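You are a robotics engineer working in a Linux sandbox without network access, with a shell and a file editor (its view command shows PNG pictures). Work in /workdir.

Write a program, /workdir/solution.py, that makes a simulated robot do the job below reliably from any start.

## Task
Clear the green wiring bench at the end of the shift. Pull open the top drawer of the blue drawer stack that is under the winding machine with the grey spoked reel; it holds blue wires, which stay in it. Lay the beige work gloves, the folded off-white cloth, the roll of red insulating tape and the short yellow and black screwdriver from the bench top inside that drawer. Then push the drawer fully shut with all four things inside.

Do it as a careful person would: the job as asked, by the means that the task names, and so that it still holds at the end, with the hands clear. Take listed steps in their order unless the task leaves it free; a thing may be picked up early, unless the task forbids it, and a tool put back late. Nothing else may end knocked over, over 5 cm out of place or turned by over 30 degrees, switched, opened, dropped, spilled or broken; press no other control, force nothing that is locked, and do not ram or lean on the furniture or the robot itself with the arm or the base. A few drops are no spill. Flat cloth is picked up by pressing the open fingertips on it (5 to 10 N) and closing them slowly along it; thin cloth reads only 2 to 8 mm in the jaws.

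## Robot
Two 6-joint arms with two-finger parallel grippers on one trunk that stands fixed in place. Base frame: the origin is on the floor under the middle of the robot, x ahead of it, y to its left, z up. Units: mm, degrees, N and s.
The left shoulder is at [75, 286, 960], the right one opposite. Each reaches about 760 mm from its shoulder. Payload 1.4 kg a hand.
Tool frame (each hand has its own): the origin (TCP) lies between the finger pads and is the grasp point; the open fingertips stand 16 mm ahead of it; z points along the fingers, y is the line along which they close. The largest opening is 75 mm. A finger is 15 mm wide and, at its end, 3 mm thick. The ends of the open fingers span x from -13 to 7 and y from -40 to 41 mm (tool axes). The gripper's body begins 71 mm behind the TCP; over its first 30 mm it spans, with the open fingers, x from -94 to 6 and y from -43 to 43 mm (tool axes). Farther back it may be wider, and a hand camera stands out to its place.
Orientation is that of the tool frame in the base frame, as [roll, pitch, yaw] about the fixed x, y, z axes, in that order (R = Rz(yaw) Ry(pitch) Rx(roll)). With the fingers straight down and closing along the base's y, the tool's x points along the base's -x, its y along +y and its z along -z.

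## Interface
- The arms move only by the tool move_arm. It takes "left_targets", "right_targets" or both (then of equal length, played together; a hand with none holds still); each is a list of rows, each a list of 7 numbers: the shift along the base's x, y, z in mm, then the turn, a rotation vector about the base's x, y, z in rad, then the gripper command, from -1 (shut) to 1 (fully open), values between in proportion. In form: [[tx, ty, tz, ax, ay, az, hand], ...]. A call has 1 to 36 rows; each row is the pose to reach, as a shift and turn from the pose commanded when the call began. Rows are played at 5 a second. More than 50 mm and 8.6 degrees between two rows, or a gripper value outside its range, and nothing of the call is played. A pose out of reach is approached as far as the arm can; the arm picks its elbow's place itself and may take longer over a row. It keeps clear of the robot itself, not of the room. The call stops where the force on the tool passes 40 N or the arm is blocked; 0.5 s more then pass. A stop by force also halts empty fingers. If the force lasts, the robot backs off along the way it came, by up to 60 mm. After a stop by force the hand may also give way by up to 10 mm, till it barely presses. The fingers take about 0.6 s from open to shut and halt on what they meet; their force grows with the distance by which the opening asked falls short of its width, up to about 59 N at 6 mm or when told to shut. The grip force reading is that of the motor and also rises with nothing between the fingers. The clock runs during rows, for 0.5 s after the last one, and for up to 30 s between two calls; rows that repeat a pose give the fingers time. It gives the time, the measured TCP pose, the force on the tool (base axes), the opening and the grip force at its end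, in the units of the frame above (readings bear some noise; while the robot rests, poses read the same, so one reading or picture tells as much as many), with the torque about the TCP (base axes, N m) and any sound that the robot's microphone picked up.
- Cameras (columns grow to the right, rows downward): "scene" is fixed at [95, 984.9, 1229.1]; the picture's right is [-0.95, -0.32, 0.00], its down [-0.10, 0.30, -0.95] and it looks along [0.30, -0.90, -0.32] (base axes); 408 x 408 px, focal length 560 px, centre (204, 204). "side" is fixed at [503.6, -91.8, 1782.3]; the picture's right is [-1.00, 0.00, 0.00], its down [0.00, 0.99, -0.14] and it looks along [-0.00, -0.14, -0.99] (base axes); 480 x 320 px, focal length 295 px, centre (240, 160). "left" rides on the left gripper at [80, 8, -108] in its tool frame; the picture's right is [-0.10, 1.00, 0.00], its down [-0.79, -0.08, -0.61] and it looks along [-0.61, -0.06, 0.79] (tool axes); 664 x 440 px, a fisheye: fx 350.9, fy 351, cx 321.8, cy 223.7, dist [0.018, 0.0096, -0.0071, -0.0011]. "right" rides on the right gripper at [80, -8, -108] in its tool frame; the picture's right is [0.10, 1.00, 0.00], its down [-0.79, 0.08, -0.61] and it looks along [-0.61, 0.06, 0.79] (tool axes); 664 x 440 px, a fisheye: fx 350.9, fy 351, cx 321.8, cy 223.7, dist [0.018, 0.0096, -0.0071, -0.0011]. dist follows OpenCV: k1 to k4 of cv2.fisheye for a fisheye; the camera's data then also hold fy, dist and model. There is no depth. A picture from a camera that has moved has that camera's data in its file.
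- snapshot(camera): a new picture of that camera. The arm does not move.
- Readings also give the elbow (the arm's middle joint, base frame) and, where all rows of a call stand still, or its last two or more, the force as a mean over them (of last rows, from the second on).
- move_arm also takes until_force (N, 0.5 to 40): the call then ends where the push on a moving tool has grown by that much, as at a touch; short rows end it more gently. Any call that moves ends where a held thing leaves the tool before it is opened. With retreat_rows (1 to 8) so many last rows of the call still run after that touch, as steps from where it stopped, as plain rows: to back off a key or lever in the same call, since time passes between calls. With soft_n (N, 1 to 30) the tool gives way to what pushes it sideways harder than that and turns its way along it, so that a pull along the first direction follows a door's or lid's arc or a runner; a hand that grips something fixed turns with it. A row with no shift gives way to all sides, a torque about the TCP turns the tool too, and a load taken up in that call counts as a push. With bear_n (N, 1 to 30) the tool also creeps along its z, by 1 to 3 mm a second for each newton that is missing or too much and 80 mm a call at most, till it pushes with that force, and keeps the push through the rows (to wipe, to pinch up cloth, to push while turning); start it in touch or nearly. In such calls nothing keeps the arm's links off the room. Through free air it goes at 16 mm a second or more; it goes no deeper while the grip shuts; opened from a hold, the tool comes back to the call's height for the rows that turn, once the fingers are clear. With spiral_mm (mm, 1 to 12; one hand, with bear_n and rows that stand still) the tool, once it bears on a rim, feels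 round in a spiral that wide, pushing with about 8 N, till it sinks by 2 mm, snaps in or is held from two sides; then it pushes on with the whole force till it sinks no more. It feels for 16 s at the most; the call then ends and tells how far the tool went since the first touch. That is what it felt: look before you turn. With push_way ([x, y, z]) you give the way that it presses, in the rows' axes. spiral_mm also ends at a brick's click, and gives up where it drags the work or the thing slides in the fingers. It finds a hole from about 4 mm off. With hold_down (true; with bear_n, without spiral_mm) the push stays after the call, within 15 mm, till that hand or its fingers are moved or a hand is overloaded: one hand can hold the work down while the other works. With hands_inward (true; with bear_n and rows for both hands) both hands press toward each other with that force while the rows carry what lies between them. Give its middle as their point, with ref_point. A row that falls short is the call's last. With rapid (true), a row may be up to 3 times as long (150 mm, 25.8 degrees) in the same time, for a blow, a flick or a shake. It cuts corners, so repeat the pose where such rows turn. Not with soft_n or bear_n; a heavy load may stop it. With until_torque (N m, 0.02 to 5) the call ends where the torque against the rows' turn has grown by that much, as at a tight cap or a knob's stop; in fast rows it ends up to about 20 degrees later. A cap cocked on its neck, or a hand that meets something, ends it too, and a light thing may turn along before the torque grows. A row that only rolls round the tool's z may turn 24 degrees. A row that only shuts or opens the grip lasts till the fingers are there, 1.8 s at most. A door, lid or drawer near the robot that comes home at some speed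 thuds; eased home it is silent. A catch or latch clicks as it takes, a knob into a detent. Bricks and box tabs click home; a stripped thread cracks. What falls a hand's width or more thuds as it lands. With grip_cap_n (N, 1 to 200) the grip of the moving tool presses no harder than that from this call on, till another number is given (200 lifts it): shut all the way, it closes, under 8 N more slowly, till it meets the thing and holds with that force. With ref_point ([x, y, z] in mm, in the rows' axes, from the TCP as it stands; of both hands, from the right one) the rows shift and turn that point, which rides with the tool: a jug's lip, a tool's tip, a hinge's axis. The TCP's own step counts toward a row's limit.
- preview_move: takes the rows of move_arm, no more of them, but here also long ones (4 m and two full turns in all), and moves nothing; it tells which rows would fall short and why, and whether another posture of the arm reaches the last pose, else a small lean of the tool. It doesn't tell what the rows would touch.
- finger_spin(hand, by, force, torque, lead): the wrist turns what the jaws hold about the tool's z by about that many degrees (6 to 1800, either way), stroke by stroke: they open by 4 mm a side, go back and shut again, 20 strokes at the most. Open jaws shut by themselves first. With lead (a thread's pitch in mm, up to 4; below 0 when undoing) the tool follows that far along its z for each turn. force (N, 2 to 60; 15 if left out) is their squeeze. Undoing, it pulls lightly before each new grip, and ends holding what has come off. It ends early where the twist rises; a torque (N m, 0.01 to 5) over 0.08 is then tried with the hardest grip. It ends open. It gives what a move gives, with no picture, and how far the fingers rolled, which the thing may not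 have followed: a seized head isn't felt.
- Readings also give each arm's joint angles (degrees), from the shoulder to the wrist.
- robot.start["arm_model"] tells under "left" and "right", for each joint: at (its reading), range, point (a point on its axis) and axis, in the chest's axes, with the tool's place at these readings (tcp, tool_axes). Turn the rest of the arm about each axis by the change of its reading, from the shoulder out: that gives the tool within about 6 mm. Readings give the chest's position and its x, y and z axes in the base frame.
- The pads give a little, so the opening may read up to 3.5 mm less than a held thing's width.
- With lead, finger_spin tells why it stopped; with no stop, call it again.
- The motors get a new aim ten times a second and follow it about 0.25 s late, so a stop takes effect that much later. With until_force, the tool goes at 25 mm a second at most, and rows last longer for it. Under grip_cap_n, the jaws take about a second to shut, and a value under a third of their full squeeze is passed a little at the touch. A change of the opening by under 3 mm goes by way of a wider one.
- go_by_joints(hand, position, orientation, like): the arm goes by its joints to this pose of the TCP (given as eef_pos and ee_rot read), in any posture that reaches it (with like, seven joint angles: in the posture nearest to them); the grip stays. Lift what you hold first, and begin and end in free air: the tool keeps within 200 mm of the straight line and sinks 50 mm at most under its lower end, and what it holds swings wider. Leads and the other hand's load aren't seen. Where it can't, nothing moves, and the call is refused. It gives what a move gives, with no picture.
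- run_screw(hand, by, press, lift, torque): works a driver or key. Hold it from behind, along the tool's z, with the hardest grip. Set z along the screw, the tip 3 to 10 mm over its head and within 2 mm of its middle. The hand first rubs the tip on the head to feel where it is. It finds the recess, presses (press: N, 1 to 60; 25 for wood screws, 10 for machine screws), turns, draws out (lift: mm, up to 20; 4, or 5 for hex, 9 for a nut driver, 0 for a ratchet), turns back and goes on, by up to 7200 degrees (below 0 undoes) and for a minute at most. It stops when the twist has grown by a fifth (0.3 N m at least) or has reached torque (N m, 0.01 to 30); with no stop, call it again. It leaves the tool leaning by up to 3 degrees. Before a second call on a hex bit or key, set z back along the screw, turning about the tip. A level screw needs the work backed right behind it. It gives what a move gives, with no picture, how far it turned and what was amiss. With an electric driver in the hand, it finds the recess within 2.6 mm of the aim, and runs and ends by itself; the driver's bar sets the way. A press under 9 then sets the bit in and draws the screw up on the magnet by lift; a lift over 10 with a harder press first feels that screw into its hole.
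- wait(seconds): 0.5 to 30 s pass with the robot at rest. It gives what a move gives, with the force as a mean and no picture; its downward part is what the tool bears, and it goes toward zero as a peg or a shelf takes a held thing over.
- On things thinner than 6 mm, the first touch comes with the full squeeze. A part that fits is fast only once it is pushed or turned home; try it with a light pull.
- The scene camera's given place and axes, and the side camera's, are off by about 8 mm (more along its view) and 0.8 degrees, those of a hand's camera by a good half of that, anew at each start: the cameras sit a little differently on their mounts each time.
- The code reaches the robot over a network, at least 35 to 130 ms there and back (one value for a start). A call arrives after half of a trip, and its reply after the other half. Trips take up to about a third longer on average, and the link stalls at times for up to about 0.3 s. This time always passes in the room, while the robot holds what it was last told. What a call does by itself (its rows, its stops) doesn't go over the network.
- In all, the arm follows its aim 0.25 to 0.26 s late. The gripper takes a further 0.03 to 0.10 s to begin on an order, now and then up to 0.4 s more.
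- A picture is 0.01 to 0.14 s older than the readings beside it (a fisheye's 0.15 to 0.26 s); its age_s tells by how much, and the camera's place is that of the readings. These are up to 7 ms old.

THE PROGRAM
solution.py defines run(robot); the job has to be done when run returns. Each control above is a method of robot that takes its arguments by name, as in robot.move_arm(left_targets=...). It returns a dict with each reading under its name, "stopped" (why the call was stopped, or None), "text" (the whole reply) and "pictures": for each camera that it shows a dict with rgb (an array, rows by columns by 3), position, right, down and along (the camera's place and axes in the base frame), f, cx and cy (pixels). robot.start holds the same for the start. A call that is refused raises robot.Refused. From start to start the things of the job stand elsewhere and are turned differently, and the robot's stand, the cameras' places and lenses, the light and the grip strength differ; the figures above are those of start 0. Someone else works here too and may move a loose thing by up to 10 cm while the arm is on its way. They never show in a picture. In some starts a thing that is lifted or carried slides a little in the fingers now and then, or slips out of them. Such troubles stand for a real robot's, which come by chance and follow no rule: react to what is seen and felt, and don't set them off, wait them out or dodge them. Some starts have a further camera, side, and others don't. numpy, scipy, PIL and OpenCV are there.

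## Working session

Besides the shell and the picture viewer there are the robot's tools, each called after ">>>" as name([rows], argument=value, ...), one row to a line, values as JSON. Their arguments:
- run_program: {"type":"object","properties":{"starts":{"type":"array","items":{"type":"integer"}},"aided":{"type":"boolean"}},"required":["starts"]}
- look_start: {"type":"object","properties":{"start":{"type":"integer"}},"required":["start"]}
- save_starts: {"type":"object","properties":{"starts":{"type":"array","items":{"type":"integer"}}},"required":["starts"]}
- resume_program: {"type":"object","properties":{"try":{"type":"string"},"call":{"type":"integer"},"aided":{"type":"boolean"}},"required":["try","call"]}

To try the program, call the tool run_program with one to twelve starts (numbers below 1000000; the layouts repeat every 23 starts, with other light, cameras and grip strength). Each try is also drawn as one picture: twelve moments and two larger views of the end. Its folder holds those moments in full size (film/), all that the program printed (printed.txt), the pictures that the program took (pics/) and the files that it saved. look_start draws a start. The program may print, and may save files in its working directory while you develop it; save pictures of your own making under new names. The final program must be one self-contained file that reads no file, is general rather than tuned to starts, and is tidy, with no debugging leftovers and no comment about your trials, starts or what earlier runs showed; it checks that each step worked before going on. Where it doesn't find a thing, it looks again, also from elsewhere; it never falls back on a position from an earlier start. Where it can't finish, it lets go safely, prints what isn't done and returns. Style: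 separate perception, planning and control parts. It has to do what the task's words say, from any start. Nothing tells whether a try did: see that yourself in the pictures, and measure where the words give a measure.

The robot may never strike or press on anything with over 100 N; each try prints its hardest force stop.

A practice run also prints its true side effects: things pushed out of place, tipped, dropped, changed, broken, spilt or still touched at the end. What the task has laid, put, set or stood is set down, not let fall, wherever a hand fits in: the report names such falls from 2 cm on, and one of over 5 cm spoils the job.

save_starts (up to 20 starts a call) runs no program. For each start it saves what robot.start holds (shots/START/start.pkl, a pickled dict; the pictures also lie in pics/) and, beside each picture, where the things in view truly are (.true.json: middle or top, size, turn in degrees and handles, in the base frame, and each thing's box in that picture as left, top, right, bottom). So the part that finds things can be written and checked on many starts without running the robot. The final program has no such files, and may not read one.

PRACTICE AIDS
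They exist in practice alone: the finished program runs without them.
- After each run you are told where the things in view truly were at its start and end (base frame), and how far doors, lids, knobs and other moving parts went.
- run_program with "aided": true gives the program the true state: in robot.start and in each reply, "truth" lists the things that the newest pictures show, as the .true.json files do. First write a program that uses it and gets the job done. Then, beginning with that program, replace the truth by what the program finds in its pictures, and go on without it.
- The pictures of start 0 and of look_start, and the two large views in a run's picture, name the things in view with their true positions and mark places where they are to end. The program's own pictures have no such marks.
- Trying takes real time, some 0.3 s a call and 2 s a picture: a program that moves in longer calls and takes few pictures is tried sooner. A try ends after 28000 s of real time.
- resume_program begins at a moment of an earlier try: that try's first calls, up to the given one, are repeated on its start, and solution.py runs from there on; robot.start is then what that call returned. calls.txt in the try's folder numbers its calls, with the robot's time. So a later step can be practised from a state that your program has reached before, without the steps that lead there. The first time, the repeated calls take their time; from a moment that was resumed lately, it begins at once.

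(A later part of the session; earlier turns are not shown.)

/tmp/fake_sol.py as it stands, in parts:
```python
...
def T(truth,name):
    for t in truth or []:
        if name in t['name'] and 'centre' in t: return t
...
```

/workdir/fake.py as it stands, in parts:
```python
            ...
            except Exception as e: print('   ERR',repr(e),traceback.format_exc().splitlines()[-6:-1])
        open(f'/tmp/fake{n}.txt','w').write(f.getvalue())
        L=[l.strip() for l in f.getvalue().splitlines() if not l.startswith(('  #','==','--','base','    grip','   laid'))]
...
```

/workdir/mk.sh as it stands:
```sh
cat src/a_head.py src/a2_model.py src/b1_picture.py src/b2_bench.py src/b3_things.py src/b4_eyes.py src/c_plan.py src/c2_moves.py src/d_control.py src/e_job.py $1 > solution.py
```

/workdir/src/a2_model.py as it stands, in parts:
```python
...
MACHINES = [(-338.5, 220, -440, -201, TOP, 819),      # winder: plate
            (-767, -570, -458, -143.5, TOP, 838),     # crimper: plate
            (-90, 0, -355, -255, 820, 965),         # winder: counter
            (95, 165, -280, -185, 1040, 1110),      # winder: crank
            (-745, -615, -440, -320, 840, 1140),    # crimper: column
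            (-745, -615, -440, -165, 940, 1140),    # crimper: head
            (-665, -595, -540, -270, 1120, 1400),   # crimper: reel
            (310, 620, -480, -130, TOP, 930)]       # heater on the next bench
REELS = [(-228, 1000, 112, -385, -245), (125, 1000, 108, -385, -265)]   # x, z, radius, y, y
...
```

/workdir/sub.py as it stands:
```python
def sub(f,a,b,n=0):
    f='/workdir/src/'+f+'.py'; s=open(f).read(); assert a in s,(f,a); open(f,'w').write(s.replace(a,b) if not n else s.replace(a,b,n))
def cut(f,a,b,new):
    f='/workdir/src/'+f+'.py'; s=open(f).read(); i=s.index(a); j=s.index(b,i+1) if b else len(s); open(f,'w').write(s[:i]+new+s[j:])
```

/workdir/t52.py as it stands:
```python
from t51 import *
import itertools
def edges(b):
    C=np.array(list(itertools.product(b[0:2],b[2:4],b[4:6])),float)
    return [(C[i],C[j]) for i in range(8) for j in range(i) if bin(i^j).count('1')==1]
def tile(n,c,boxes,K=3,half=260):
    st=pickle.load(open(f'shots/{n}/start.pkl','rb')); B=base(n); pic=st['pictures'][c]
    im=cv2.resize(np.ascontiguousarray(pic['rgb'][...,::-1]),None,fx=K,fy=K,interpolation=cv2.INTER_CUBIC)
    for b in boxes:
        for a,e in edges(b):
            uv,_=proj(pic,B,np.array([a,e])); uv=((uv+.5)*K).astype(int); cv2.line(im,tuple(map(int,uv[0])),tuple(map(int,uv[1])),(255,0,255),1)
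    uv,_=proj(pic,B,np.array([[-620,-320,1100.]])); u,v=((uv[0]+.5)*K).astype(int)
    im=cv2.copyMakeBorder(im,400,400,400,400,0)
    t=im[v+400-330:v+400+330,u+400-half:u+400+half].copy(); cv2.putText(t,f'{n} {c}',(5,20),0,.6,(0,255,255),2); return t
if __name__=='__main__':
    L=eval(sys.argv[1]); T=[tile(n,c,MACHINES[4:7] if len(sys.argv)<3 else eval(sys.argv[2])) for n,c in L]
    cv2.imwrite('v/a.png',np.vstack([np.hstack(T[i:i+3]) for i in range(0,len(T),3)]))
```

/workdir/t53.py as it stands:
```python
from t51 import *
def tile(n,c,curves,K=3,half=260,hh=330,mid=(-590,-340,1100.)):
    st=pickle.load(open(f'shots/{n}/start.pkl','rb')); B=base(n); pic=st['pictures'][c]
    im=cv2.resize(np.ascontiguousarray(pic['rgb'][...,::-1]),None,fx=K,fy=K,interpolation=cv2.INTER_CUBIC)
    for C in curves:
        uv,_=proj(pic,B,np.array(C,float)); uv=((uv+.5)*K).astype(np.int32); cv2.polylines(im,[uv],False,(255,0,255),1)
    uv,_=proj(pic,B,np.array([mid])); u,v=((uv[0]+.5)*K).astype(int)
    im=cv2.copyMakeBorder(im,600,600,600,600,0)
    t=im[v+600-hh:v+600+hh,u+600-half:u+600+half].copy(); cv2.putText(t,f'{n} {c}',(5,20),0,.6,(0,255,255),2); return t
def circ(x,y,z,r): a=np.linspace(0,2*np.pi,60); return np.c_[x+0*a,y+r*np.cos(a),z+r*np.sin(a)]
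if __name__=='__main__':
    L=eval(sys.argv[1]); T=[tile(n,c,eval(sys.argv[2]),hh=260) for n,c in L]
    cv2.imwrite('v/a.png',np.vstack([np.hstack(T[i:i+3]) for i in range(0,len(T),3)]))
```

View /workdir/v/a.png

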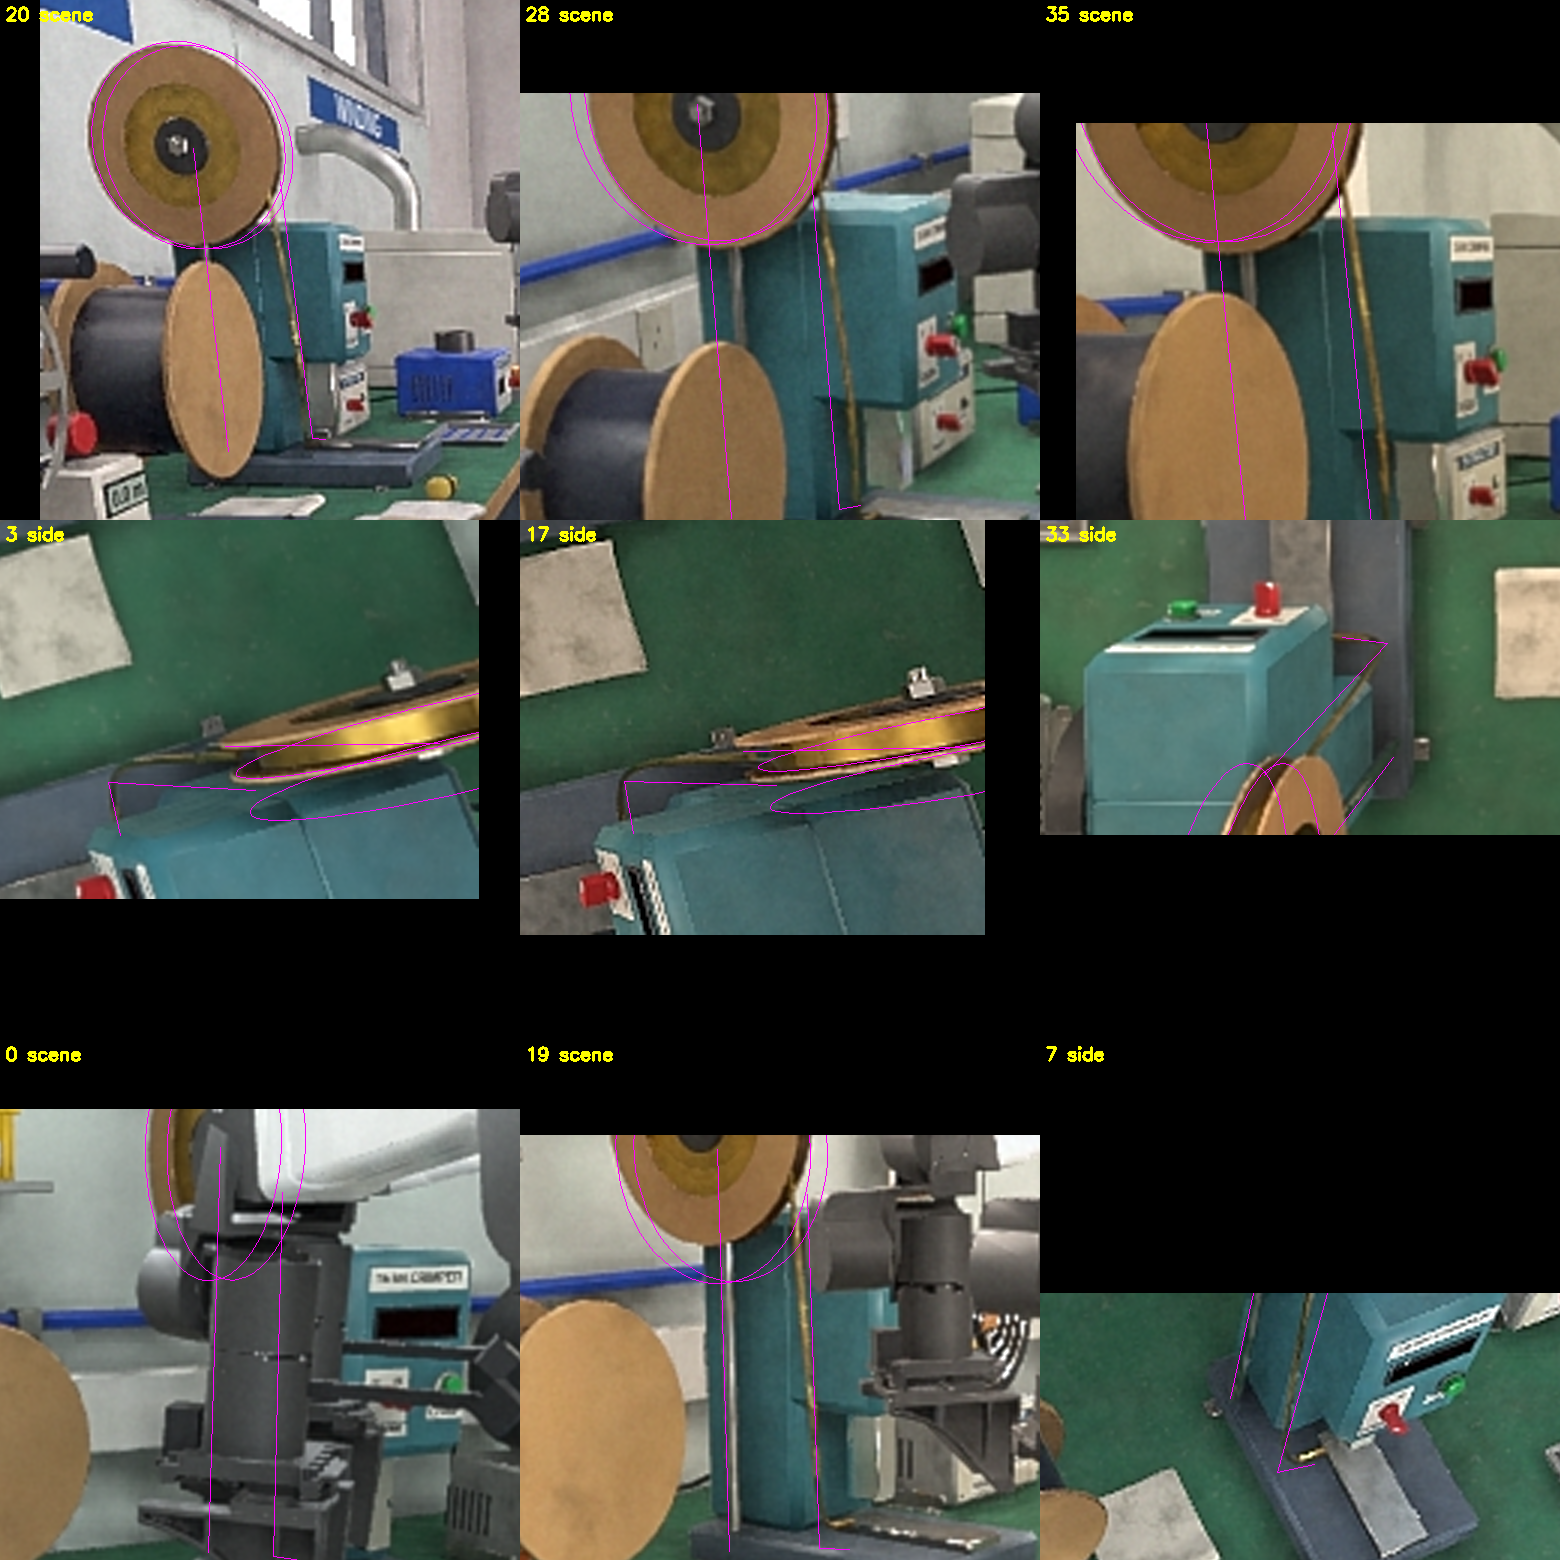

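```bash
cd /workdir && python - <<'EOF'
from sub import *
sub('a2_model','''            (-745, -615, -440, -320, 840, 1140),    # crimper: column
            (-745, -615, -440, -165, 940, 1140),    # crimper: head
            (-665, -595, -540, -270, 1120, 1400),   # crimper: reel
''','''            (-745, -570, -440, -283, 840, 1140),    # crimper: column and strip of terminals
            (-745, -610, -440, -165, 940, 1140),    # crimper: head
            (-600, -542, -535, -277, 1115, 1375),   # crimper: reel
''')
EOF
sh mk.sh; cat > t54.py <<'EOF'
from t53 import *
from t52 import edges
def cz(x,y,z,r): a=np.linspace(0,2*np.pi,60); return np.c_[x+r*np.cos(a),y+0*a,z+r*np.sin(a)]
cur=[e for b in MACHINES for e in edges(b)]+[cz(x,y,z,r) for x,z,r,a,b in REELS for y in(a,b)]
L=eval(sys.argv[1]); T=[tile(n,c,cur,K=2.4,half=450,hh=300,mid=(-100,-300,980.)) for n,c in L]
cv2.imwrite('v/a.png',np.vstack([np.hstack(T[i:i+2]) for i in range(0,len(T),2)]))
EOF
python t54.py "[(20,'scene'),(30,'scene'),(0,'side'),(3,'side')]"
```

```text
(no output)
```

View /workdir/v/a.png

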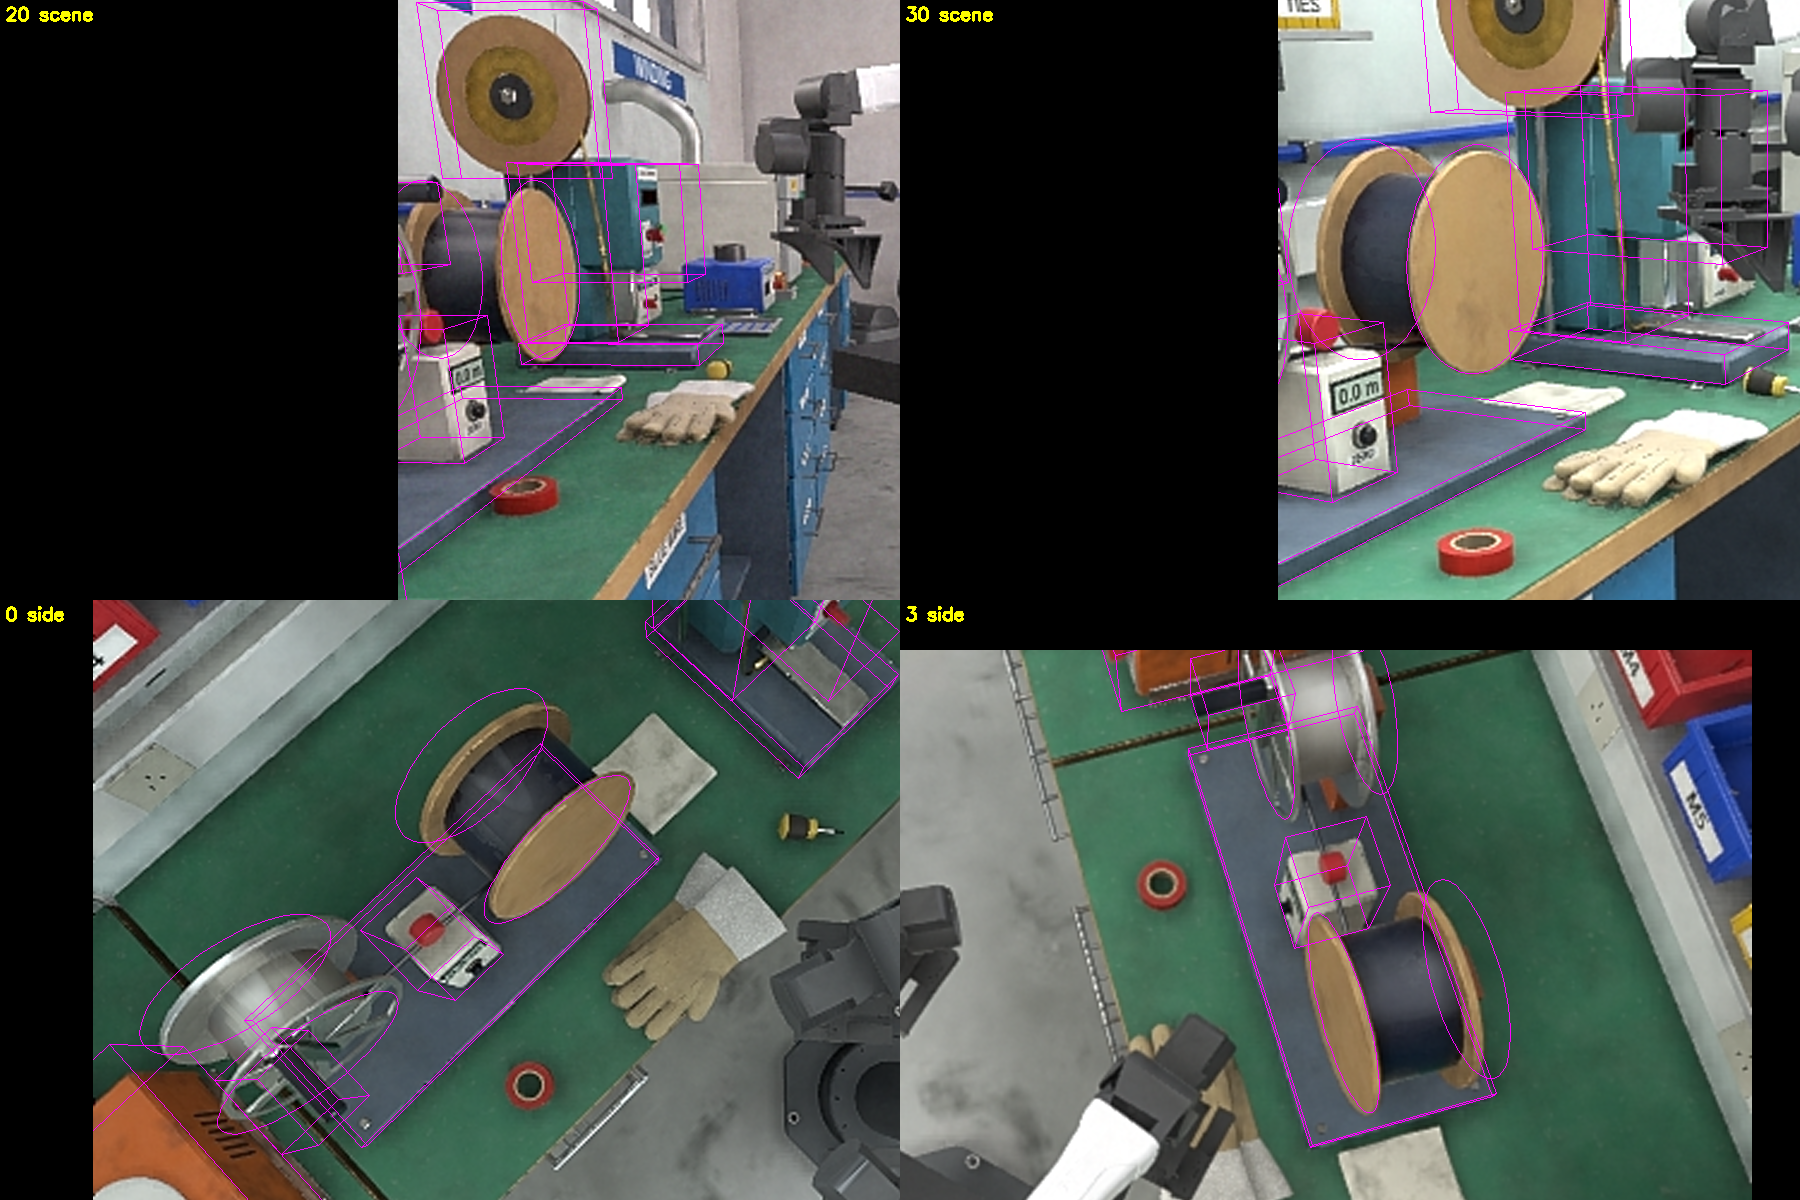

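```bash
cd /workdir && nproc && sh mk.sh src/x_dev.py && cp solution.py /tmp/fake_sol.py && sh mk.sh && for k in 0 1 2 3; do (OMP_NUM_THREADS=1 python fake.py "range($k,23,4)" "{}" x | sed -f f.sed > /tmp/o$k.txt) & done; wait; cat /tmp/o[0-3].txt | sort -n | sed -E 's/ \[[^]]*\]//g' | cut -c1-260
```

```text
2
0 54s pull 0.7 s49 | pull 7.7 s47 | gl 1.2 s66 | gl 1.2 s66 | pinch 1.8 s68 | spread 3.0 s45 | drag 3.8 s36 | now at | transfer 3.4 s49 | sd 3.1 >-45 s52 | transfer 5.5 s92 | sd 3.6 >-90 s37 | dr 0.7 s69 | dr 0.7 s69 | dr 10.6 s44 | OK | clock 217
1 45s pull 0.8 s45 | pull 4.9 s54 | gl 0.8 s46 | gl 0.8 s46 | pinch 2.4 s37 | spread 2.5 s55 | drag 5.6 s31 | now at | transfer 2.2 s43 | sd 1.8 >-60 s79 | transfer 1.9 s159 | sd 1.8 >-90 s70 | dr 1.4 s63 | dr 1.4 s63 | dr 5.3 s68 | OK | clock 228
2 76s pull 12.0 s173 | pull 13.2 s54 | slide 0.2 s104 | slide 0.6 s38 | gl 0.7 s93 | gl 5.7 s41 | gl 0.7 s93 | gl 5.7 s41 | the cloth is out of reach | transfer 1.3 s43 | sd 1.0 >-50 s163 | transfer 11.5 s36 | sd 7.6 >72 s66 | drag 9.4 s29 | now at | pinch 5.2
3 107s pull 5.0 s67 | pull 10.4 s93 | gl 3.1 s51 | gl 3.1 s51 | pinch 2.2 s90 | spread 4.2 s158 | transfer 14.4 s48 | sd 13.8 >30 s28 | transfer 10.3 s158 | sd 9.7 >-0 s157 | dr 3.0 s67 | dr 3.0 s67 | dr 12.9 s29 | OK | clock 198
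4 57s pull 1.3 s71 | pull 8.2 s54 | gl 1.1 s45 | gl 1.1 s45 | pinch 1.8 s80 | spread 2.5 s54 | transfer 2.5 s42 | sd 2.0 >-60 s71 | transfer 3.8 s92 | sd 1.7 >-106 s59 | dr 1.3 s71 | dr 1.3 s71 | dr 13.6 s21 | OK | clock 204
5 62s pull 1.3 s71 | pull 8.2 s54 | gl 1.1 s45 | gl 1.1 s45 | pinch 1.8 s81 | spread 2.5 s53 | drag 2.8 s37 | now at | transfer 2.5 s43 | sd 2.0 >-60 s71 | transfer 3.0 s160 | sd 2.5 >-105 s45 | dr 1.3 s71 | dr 1.3 s71 | dr 13.6 s20 | OK | clock 220
6 61s pull 0.6 s48 | pull 4.5 s51 | gl 1.1 s60 | gl 1.1 s60 | pinch 3.5 s36 | spread 3.0 s50 | drag 15.8 s7 | now at | transfer 3.5 s44 | sd 3.1 >-45 s60 | transfer 7.8 s175 | sd 7.0 >105 s43 | dr 1.6 s55 | dr 1.6 s55 | dr 5.2 s51 | OK | clock 218
7 63s pull 1.3 s71 | pull 8.2 s53 | gl 1.1 s69 | gl 1.1 s69 | pinch 1.8 s81 | spread 2.5 s53 | drag 2.1 s42 | now at | transfer 2.3 s49 | sd 2.0 >-60 s70 | transfer 7.9 s166 | sd 2.1 >-138 s53 | dr 1.3 s71 | dr 1.3 s71 | dr 13.7 s20 | OK | clock 219
8 127s pull 5.3 s75 | pull 8.7 s88 | gl 3.7 s40 | gl 3.7 s40 | pinch 2.4 s43 | spread 3.7 s173 | transfer 6.2 s42 | sd 5.6 >41 s58 | transfer 8.5 s155 | sd 7.8 >0 s129 | dr 3.3 s75 | dr 3.3 s75 | dr 7.8 s56 | OK | clock 217
9 61s pull 0.6 s49 | pull 4.5 s51 | gl 1.1 s60 | gl 1.1 s60 | pinch 3.5 s36 | spread 3.0 s50 | drag 7.5 s28 | now at | transfer 3.7 s42 | sd 3.1 >-45 s60 | transfer 7.3 s60 | sd 3.8 >-91 s56 | dr 1.6 s55 | dr 1.6 s55 | dr 5.2 s51 | OK | clock 216
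10 71s pull 1.3 s71 | pull 8.2 s54 | gl 1.1 s69 | gl 1.1 s69 | pinch 1.8 s81 | spread 2.5 s53 | drag 1.8 s50 | now at | transfer 4.4 s26 | sd 2.0 >-20 s70 | transfer 3.7 s208 | sd 3.3 >15 s52 | dr 1.3 s71 | dr 1.3 s71 | dr 13.6 s20 | OK | clock 223
11 55s pull 0.6 s49 | pull 4.5 s51 | gl 1.1 s60 | gl 1.1 s60 | pinch 3.5 s82 | spread 3.2 s50 | drag 6.8 s34 | now at | transfer 3.4 s50 | sd 3.1 >-35 s60 | transfer 2.8 s192 | sd 2.6 >-90 s35 | dr 1.6 s55 | dr 1.6 s55 | dr 5.2 s51 | OK | clock 215
12 71s pull 0.3 s46 | pull 13.4 s20 | gl 1.4 s59 | gl 1.4 s59 | pinch 1.9 s50 | spread 4.7 s40 | drag 5.1 s38 | now at | drag 1.2 s47 | now at | transfer 23.0 s48 | sd 6.3 >31 s25 | transfer 32.6 s238 | sd 14.4 >105 s27 | dr 0.4 s72 | dr 0.4 s72 | OK | clock 2
13 68s pull 1.3 s71 | pull 8.2 s54 | gl 1.1 s45 | gl 1.1 s45 | pinch 1.8 s81 | spread 2.5 s54 | drag 1.6 s39 | now at | transfer 2.3 s49 | sd 2.0 >-60 s71 | transfer 6.2 s119 | sd 6.1 >-90 s56 | dr 1.3 s71 | dr 1.3 s71 | dr 13.6 s21 | OK | clock 225
14 74s pull 1.3 s71 | pull 8.2 s54 | gl 1.1 s69 | gl 1.1 s69 | pinch 1.8 s80 | spread 2.5 s54 | drag 2.5 s49 | now at | transfer 2.4 s44 | sd 2.0 >-60 s71 | transfer 6.5 s198 | sd 6.5 >-90 s56 | dr 1.3 s71 | dr 1.3 s71 | dr 13.5 s21 | OK | clock 227
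15 77s pull 12.0 s173 | pull 13.2 s54 | slide 0.2 s104 | slide 0.6 s39 | gl 0.7 s93 | gl 5.8 s41 | gl 0.7 s93 | gl 5.8 s41 | the cloth is out of reach | transfer 0.5 s48 | sd 0.0 >-60 s183 | transfer 10.8 s29 | sd 5.8 >105 s49 | drag 9.4 s29 | now at | pinch 5
16 44s pull 1.3 s71 | pull 8.2 s54 | gl 1.1 s69 | gl 1.1 s69 | pinch 1.8 s80 | spread 2.5 s53 | drag 1.5 s43 | now at | transfer 2.3 s51 | sd 2.0 >-50 s71 | transfer 3.6 s119 | sd 2.5 >-105 s45 | dr 1.3 s71 | dr 1.3 s71 | dr 13.6 s21 | OK | clock 219
17 66s pull 1.3 s71 | pull 8.2 s54 | gl 1.1 s45 | gl 1.1 s45 | pinch 1.8 s81 | spread 2.5 s54 | drag 2.3 s36 | now at | transfer 2.4 s45 | sd 2.0 >-60 s71 | transfer 4.3 s110 | sd 1.7 >-106 s59 | dr 1.3 s71 | dr 1.3 s71 | dr 13.6 s21 | OK | clock 221
18 65s pull 12.0 s173 | pull 13.2 s55 | slide 0.2 s104 | slide 0.6 s39 | gl 0.7 s93 | gl 5.7 s42 | gl 0.7 s93 | gl 5.7 s42 | drag 9.5 s28 | now at | drag 1.3 s40 | now at | pinch 3.5 s45 | spread 2.7 s44 | transfer 0.5 s51 | sd 0.0 >-60 s183 | transfer 6.9 s50
19 47s pull 0.7 s49 | pull 7.7 s47 | gl 1.2 s66 | gl 1.2 s66 | pinch 1.8 s68 | spread 3.0 s45 | drag 5.7 s33 | now at | transfer 3.5 s44 | sd 3.1 >-45 s52 | transfer 4.5 s184 | sd 3.7 >16 s36 | dr 0.7 s69 | dr 0.7 s69 | dr 10.6 s44 | OK | clock 217
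20 20s pull 2.6 s32 | pull 3.6 s88 | gl 2.0 s32 | gl 2.0 s32 | pinch 3.8 s59 | spread 2.1 s95 | drag 3.3 s45 | now at | transfer 2.0 s44 | sd 1.6 >-65 s149 | transfer 2.0 s114 | sd 1.3 >-105 s128 | dr 5.4 s32 | dr 5.4 s32 | dr 3.8 s92 | OK | clock 229
21 48s pull 1.3 s71 | pull 8.2 s54 | gl 1.1 s69 | gl 1.1 s69 | pinch 1.8 s80 | spread 2.5 s54 | drag 3.3 s48 | now at | transfer 2.5 s42 | sd 2.0 >-60 s71 | transfer 2.4 s200 | sd 1.8 >-90 s79 | dr 1.3 s71 | dr 1.3 s71 | dr 13.6 s21 | OK | clock 217
22 23s pull 1.3 s71 | pull 8.2 s54 | gl 1.1 s69 | gl 1.1 s69 | pinch 1.8 s81 | spread 2.5 s54 | transfer 2.4 s45 | sd 2.0 >-60 s71 | transfer 1.9 s215 | sd 1.8 >-90 s76 | dr 1.3 s71 | dr 1.3 s71 | dr 13.6 s21 | OK | clock 201
```

```bash
cd /workdir && cat /tmp/o[0-3].txt | sort -n | sed -E 's/ \[[^]]*\]//g' | grep -E "^(2|12|15|18) " | rev | cut -c1-150 | rev
cat final_033.py.txt src/x_dev.py > /tmp/fake_old.py; sed 's#/tmp/fake_sol.py#/tmp/fake_old.py#; s#/tmp/fake{n}#/tmp/fakeold{n}#' fake.py > fake_old.py
F='s/ \[[^]]*\]//g; s/(pull|gl|dr|sd|slide|transfer) [^|]*\| //g'
(for m in "[-60,-40,0]" "[40,-70,0.3]"; do echo NEW $m; OMP_NUM_THREADS=1 python fake.py "[0,1,3,13,20,2]" "{'cloth':np.array($m)}" x | sed -f f.sed | sed -E "$F"; done > /tmp/n.txt) &
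(OMP_NUM_THREADS=1 python fake_old.py "[2,15]" "{}" x | sed -f f.sed | sed -E "$F"; for m in "[-60,-40,0]" "[40,-70,0.3]"; do echo OLD $m; OMP_NUM_THREADS=1 python fake_old.py "[0,1,3,13,20,2]" "{'cloth':np.array($m)}" x | sed -f f.sed | sed -E "$F"; done) > /tmp/p.txt &
wait; cat /tmp/n.txt /tmp/p.txt | cut -c1-250
```

```text
NEW [-60,-40,0]
0 29s pinch 7.4 s49 | spread 3.3 s46 | drag 3.8 s36 | now at | OK | clock 214
1 28s pinch 8.0 s45 | spread 2.6 s43 | drag 5.6 s31 | now at | OK | clock 228
3 66s pinch 7.0 s58 | spread 4.0 s158 | OK | clock 198
13 36s pinch 7.2 s45 | spread 2.6 s51 | drag 1.6 s39 | now at | OK | clock 228
20 29s drag 1.7 s49 | now at | pinch 6.4 s58 | spread 2.1 s95 | drag 3.3 s45 | now at | OK | clock 247
2 35s the cloth is out of reach | drag 17.7 s14 | now at | pinch 5.9 s23 | spread 2.7 s43 | OK | clock 273
NEW [40,-70,0.3]
0 37s drag 2.9 s125 | now at | pinch 4.6 s72 | spread 3.3 s46 | drag 3.8 s36 | now at | OK | clock 228
1 31s drag 2.7 s93 | now at | pinch 5.5 s36 | spread 2.6 s43 | drag 5.6 s31 | now at | OK | clock 243
3 57s pinch 6.4 s39 | spread 3.9 s158 | OK | clock 199
13 28s pinch 8.1 s57 | spread 2.4 s51 | drag 1.6 s39 | now at | OK | clock 228
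20 30s drag 2.7 s48 | now at | drag 1.9 s44 | now at | pinch 4.6 s42 | spread 2.1 s95 | drag 3.3 s45 | now at | OK | clock 260
2 20s the cloth is out of reach | the cloth is out of reach | Not done: not in the dr: the cloth; the clock 167
2 42s the cloth is out of reach | drag 9.4 s29 | now at | pinch 5.2 s27 | spread 2.7 s43 | OK | clock 267
15 40s the cloth is out of reach | drag 9.4 s29 | now at | pinch 5.1 s28 | spread 2.7 s44 | OK | clock 268
OLD [-60,-40,0]
0 33s pinch 2.3 s48 | spread 3.1 s45 | drag 3.8 s36 | now at | OK | clock 216
1 27s pinch 8.0 s45 | spread 2.6 s43 | drag 5.6 s31 | now at | OK | clock 228
3 62s pinch 1.8 s56 | spread 5.9 s157 | OK | clock 208
13 32s pinch 2.2 s55 | spread 2.6 s54 | drag 1.6 s39 | now at | OK | clock 224
20 30s drag 1.5 s38 | now at | pinch 6.4 s58 | spread 2.1 s95 | drag 3.3 s45 | now at | OK | clock 247
2 34s the cloth is out of reach | drag 17.7 s14 | now at | pinch 5.9 s23 | spread 2.7 s43 | OK | clock 273
OLD [40,-70,0.3]
0 32s pinch 3.9 s47 | spread 3.3 s46 | drag 3.8 s36 | now at | OK | clock 215
1 28s drag 2.0 s40 | now at | pinch 4.6 s36 | spread 2.6 s43 | drag 5.6 s31 | now at | OK | clock 244
3 50s pinch 3.5 s50 | spread 3.9 s158 | OK | clock 198
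13 34s pinch 3.6 s45 | spread 2.4 s51 | drag 1.6 s39 | now at | OK | clock 228
20 29s drag 2.6 s40 | now at | drag 1.9 s44 | now at | pinch 4.1 s42 | spread 2.1 s95 | drag 3.3 s45 | now at | OK | clock 261
2 18s the cloth is out of reach | the cloth is out of reach | Not done: not in the dr: the cloth; the clock 167bash: rev: command not found
bash: rev: command not found
```

```bash
cd /workdir && sh mk.sh && diff solution.py final_033.py.txt; awk 'length>120' solution.py | wc -l; cp solution.py final_037.py.txt; rm -rf src_037; cp -r src src_037
```

```text
183,185c183,185
<             (-745, -570, -440, -283, 840, 1140),    # crimper: column and strip of terminals
<             (-745, -610, -440, -165, 940, 1140),    # crimper: head
<             (-600, -542, -535, -277, 1115, 1375),   # crimper: reel
---
>             (-745, -615, -440, -320, 840, 1140),    # crimper: column
>             (-745, -615, -440, -165, 940, 1140),    # crimper: head
>             (-665, -595, -540, -270, 1120, 1400),   # crimper: reel
0
```

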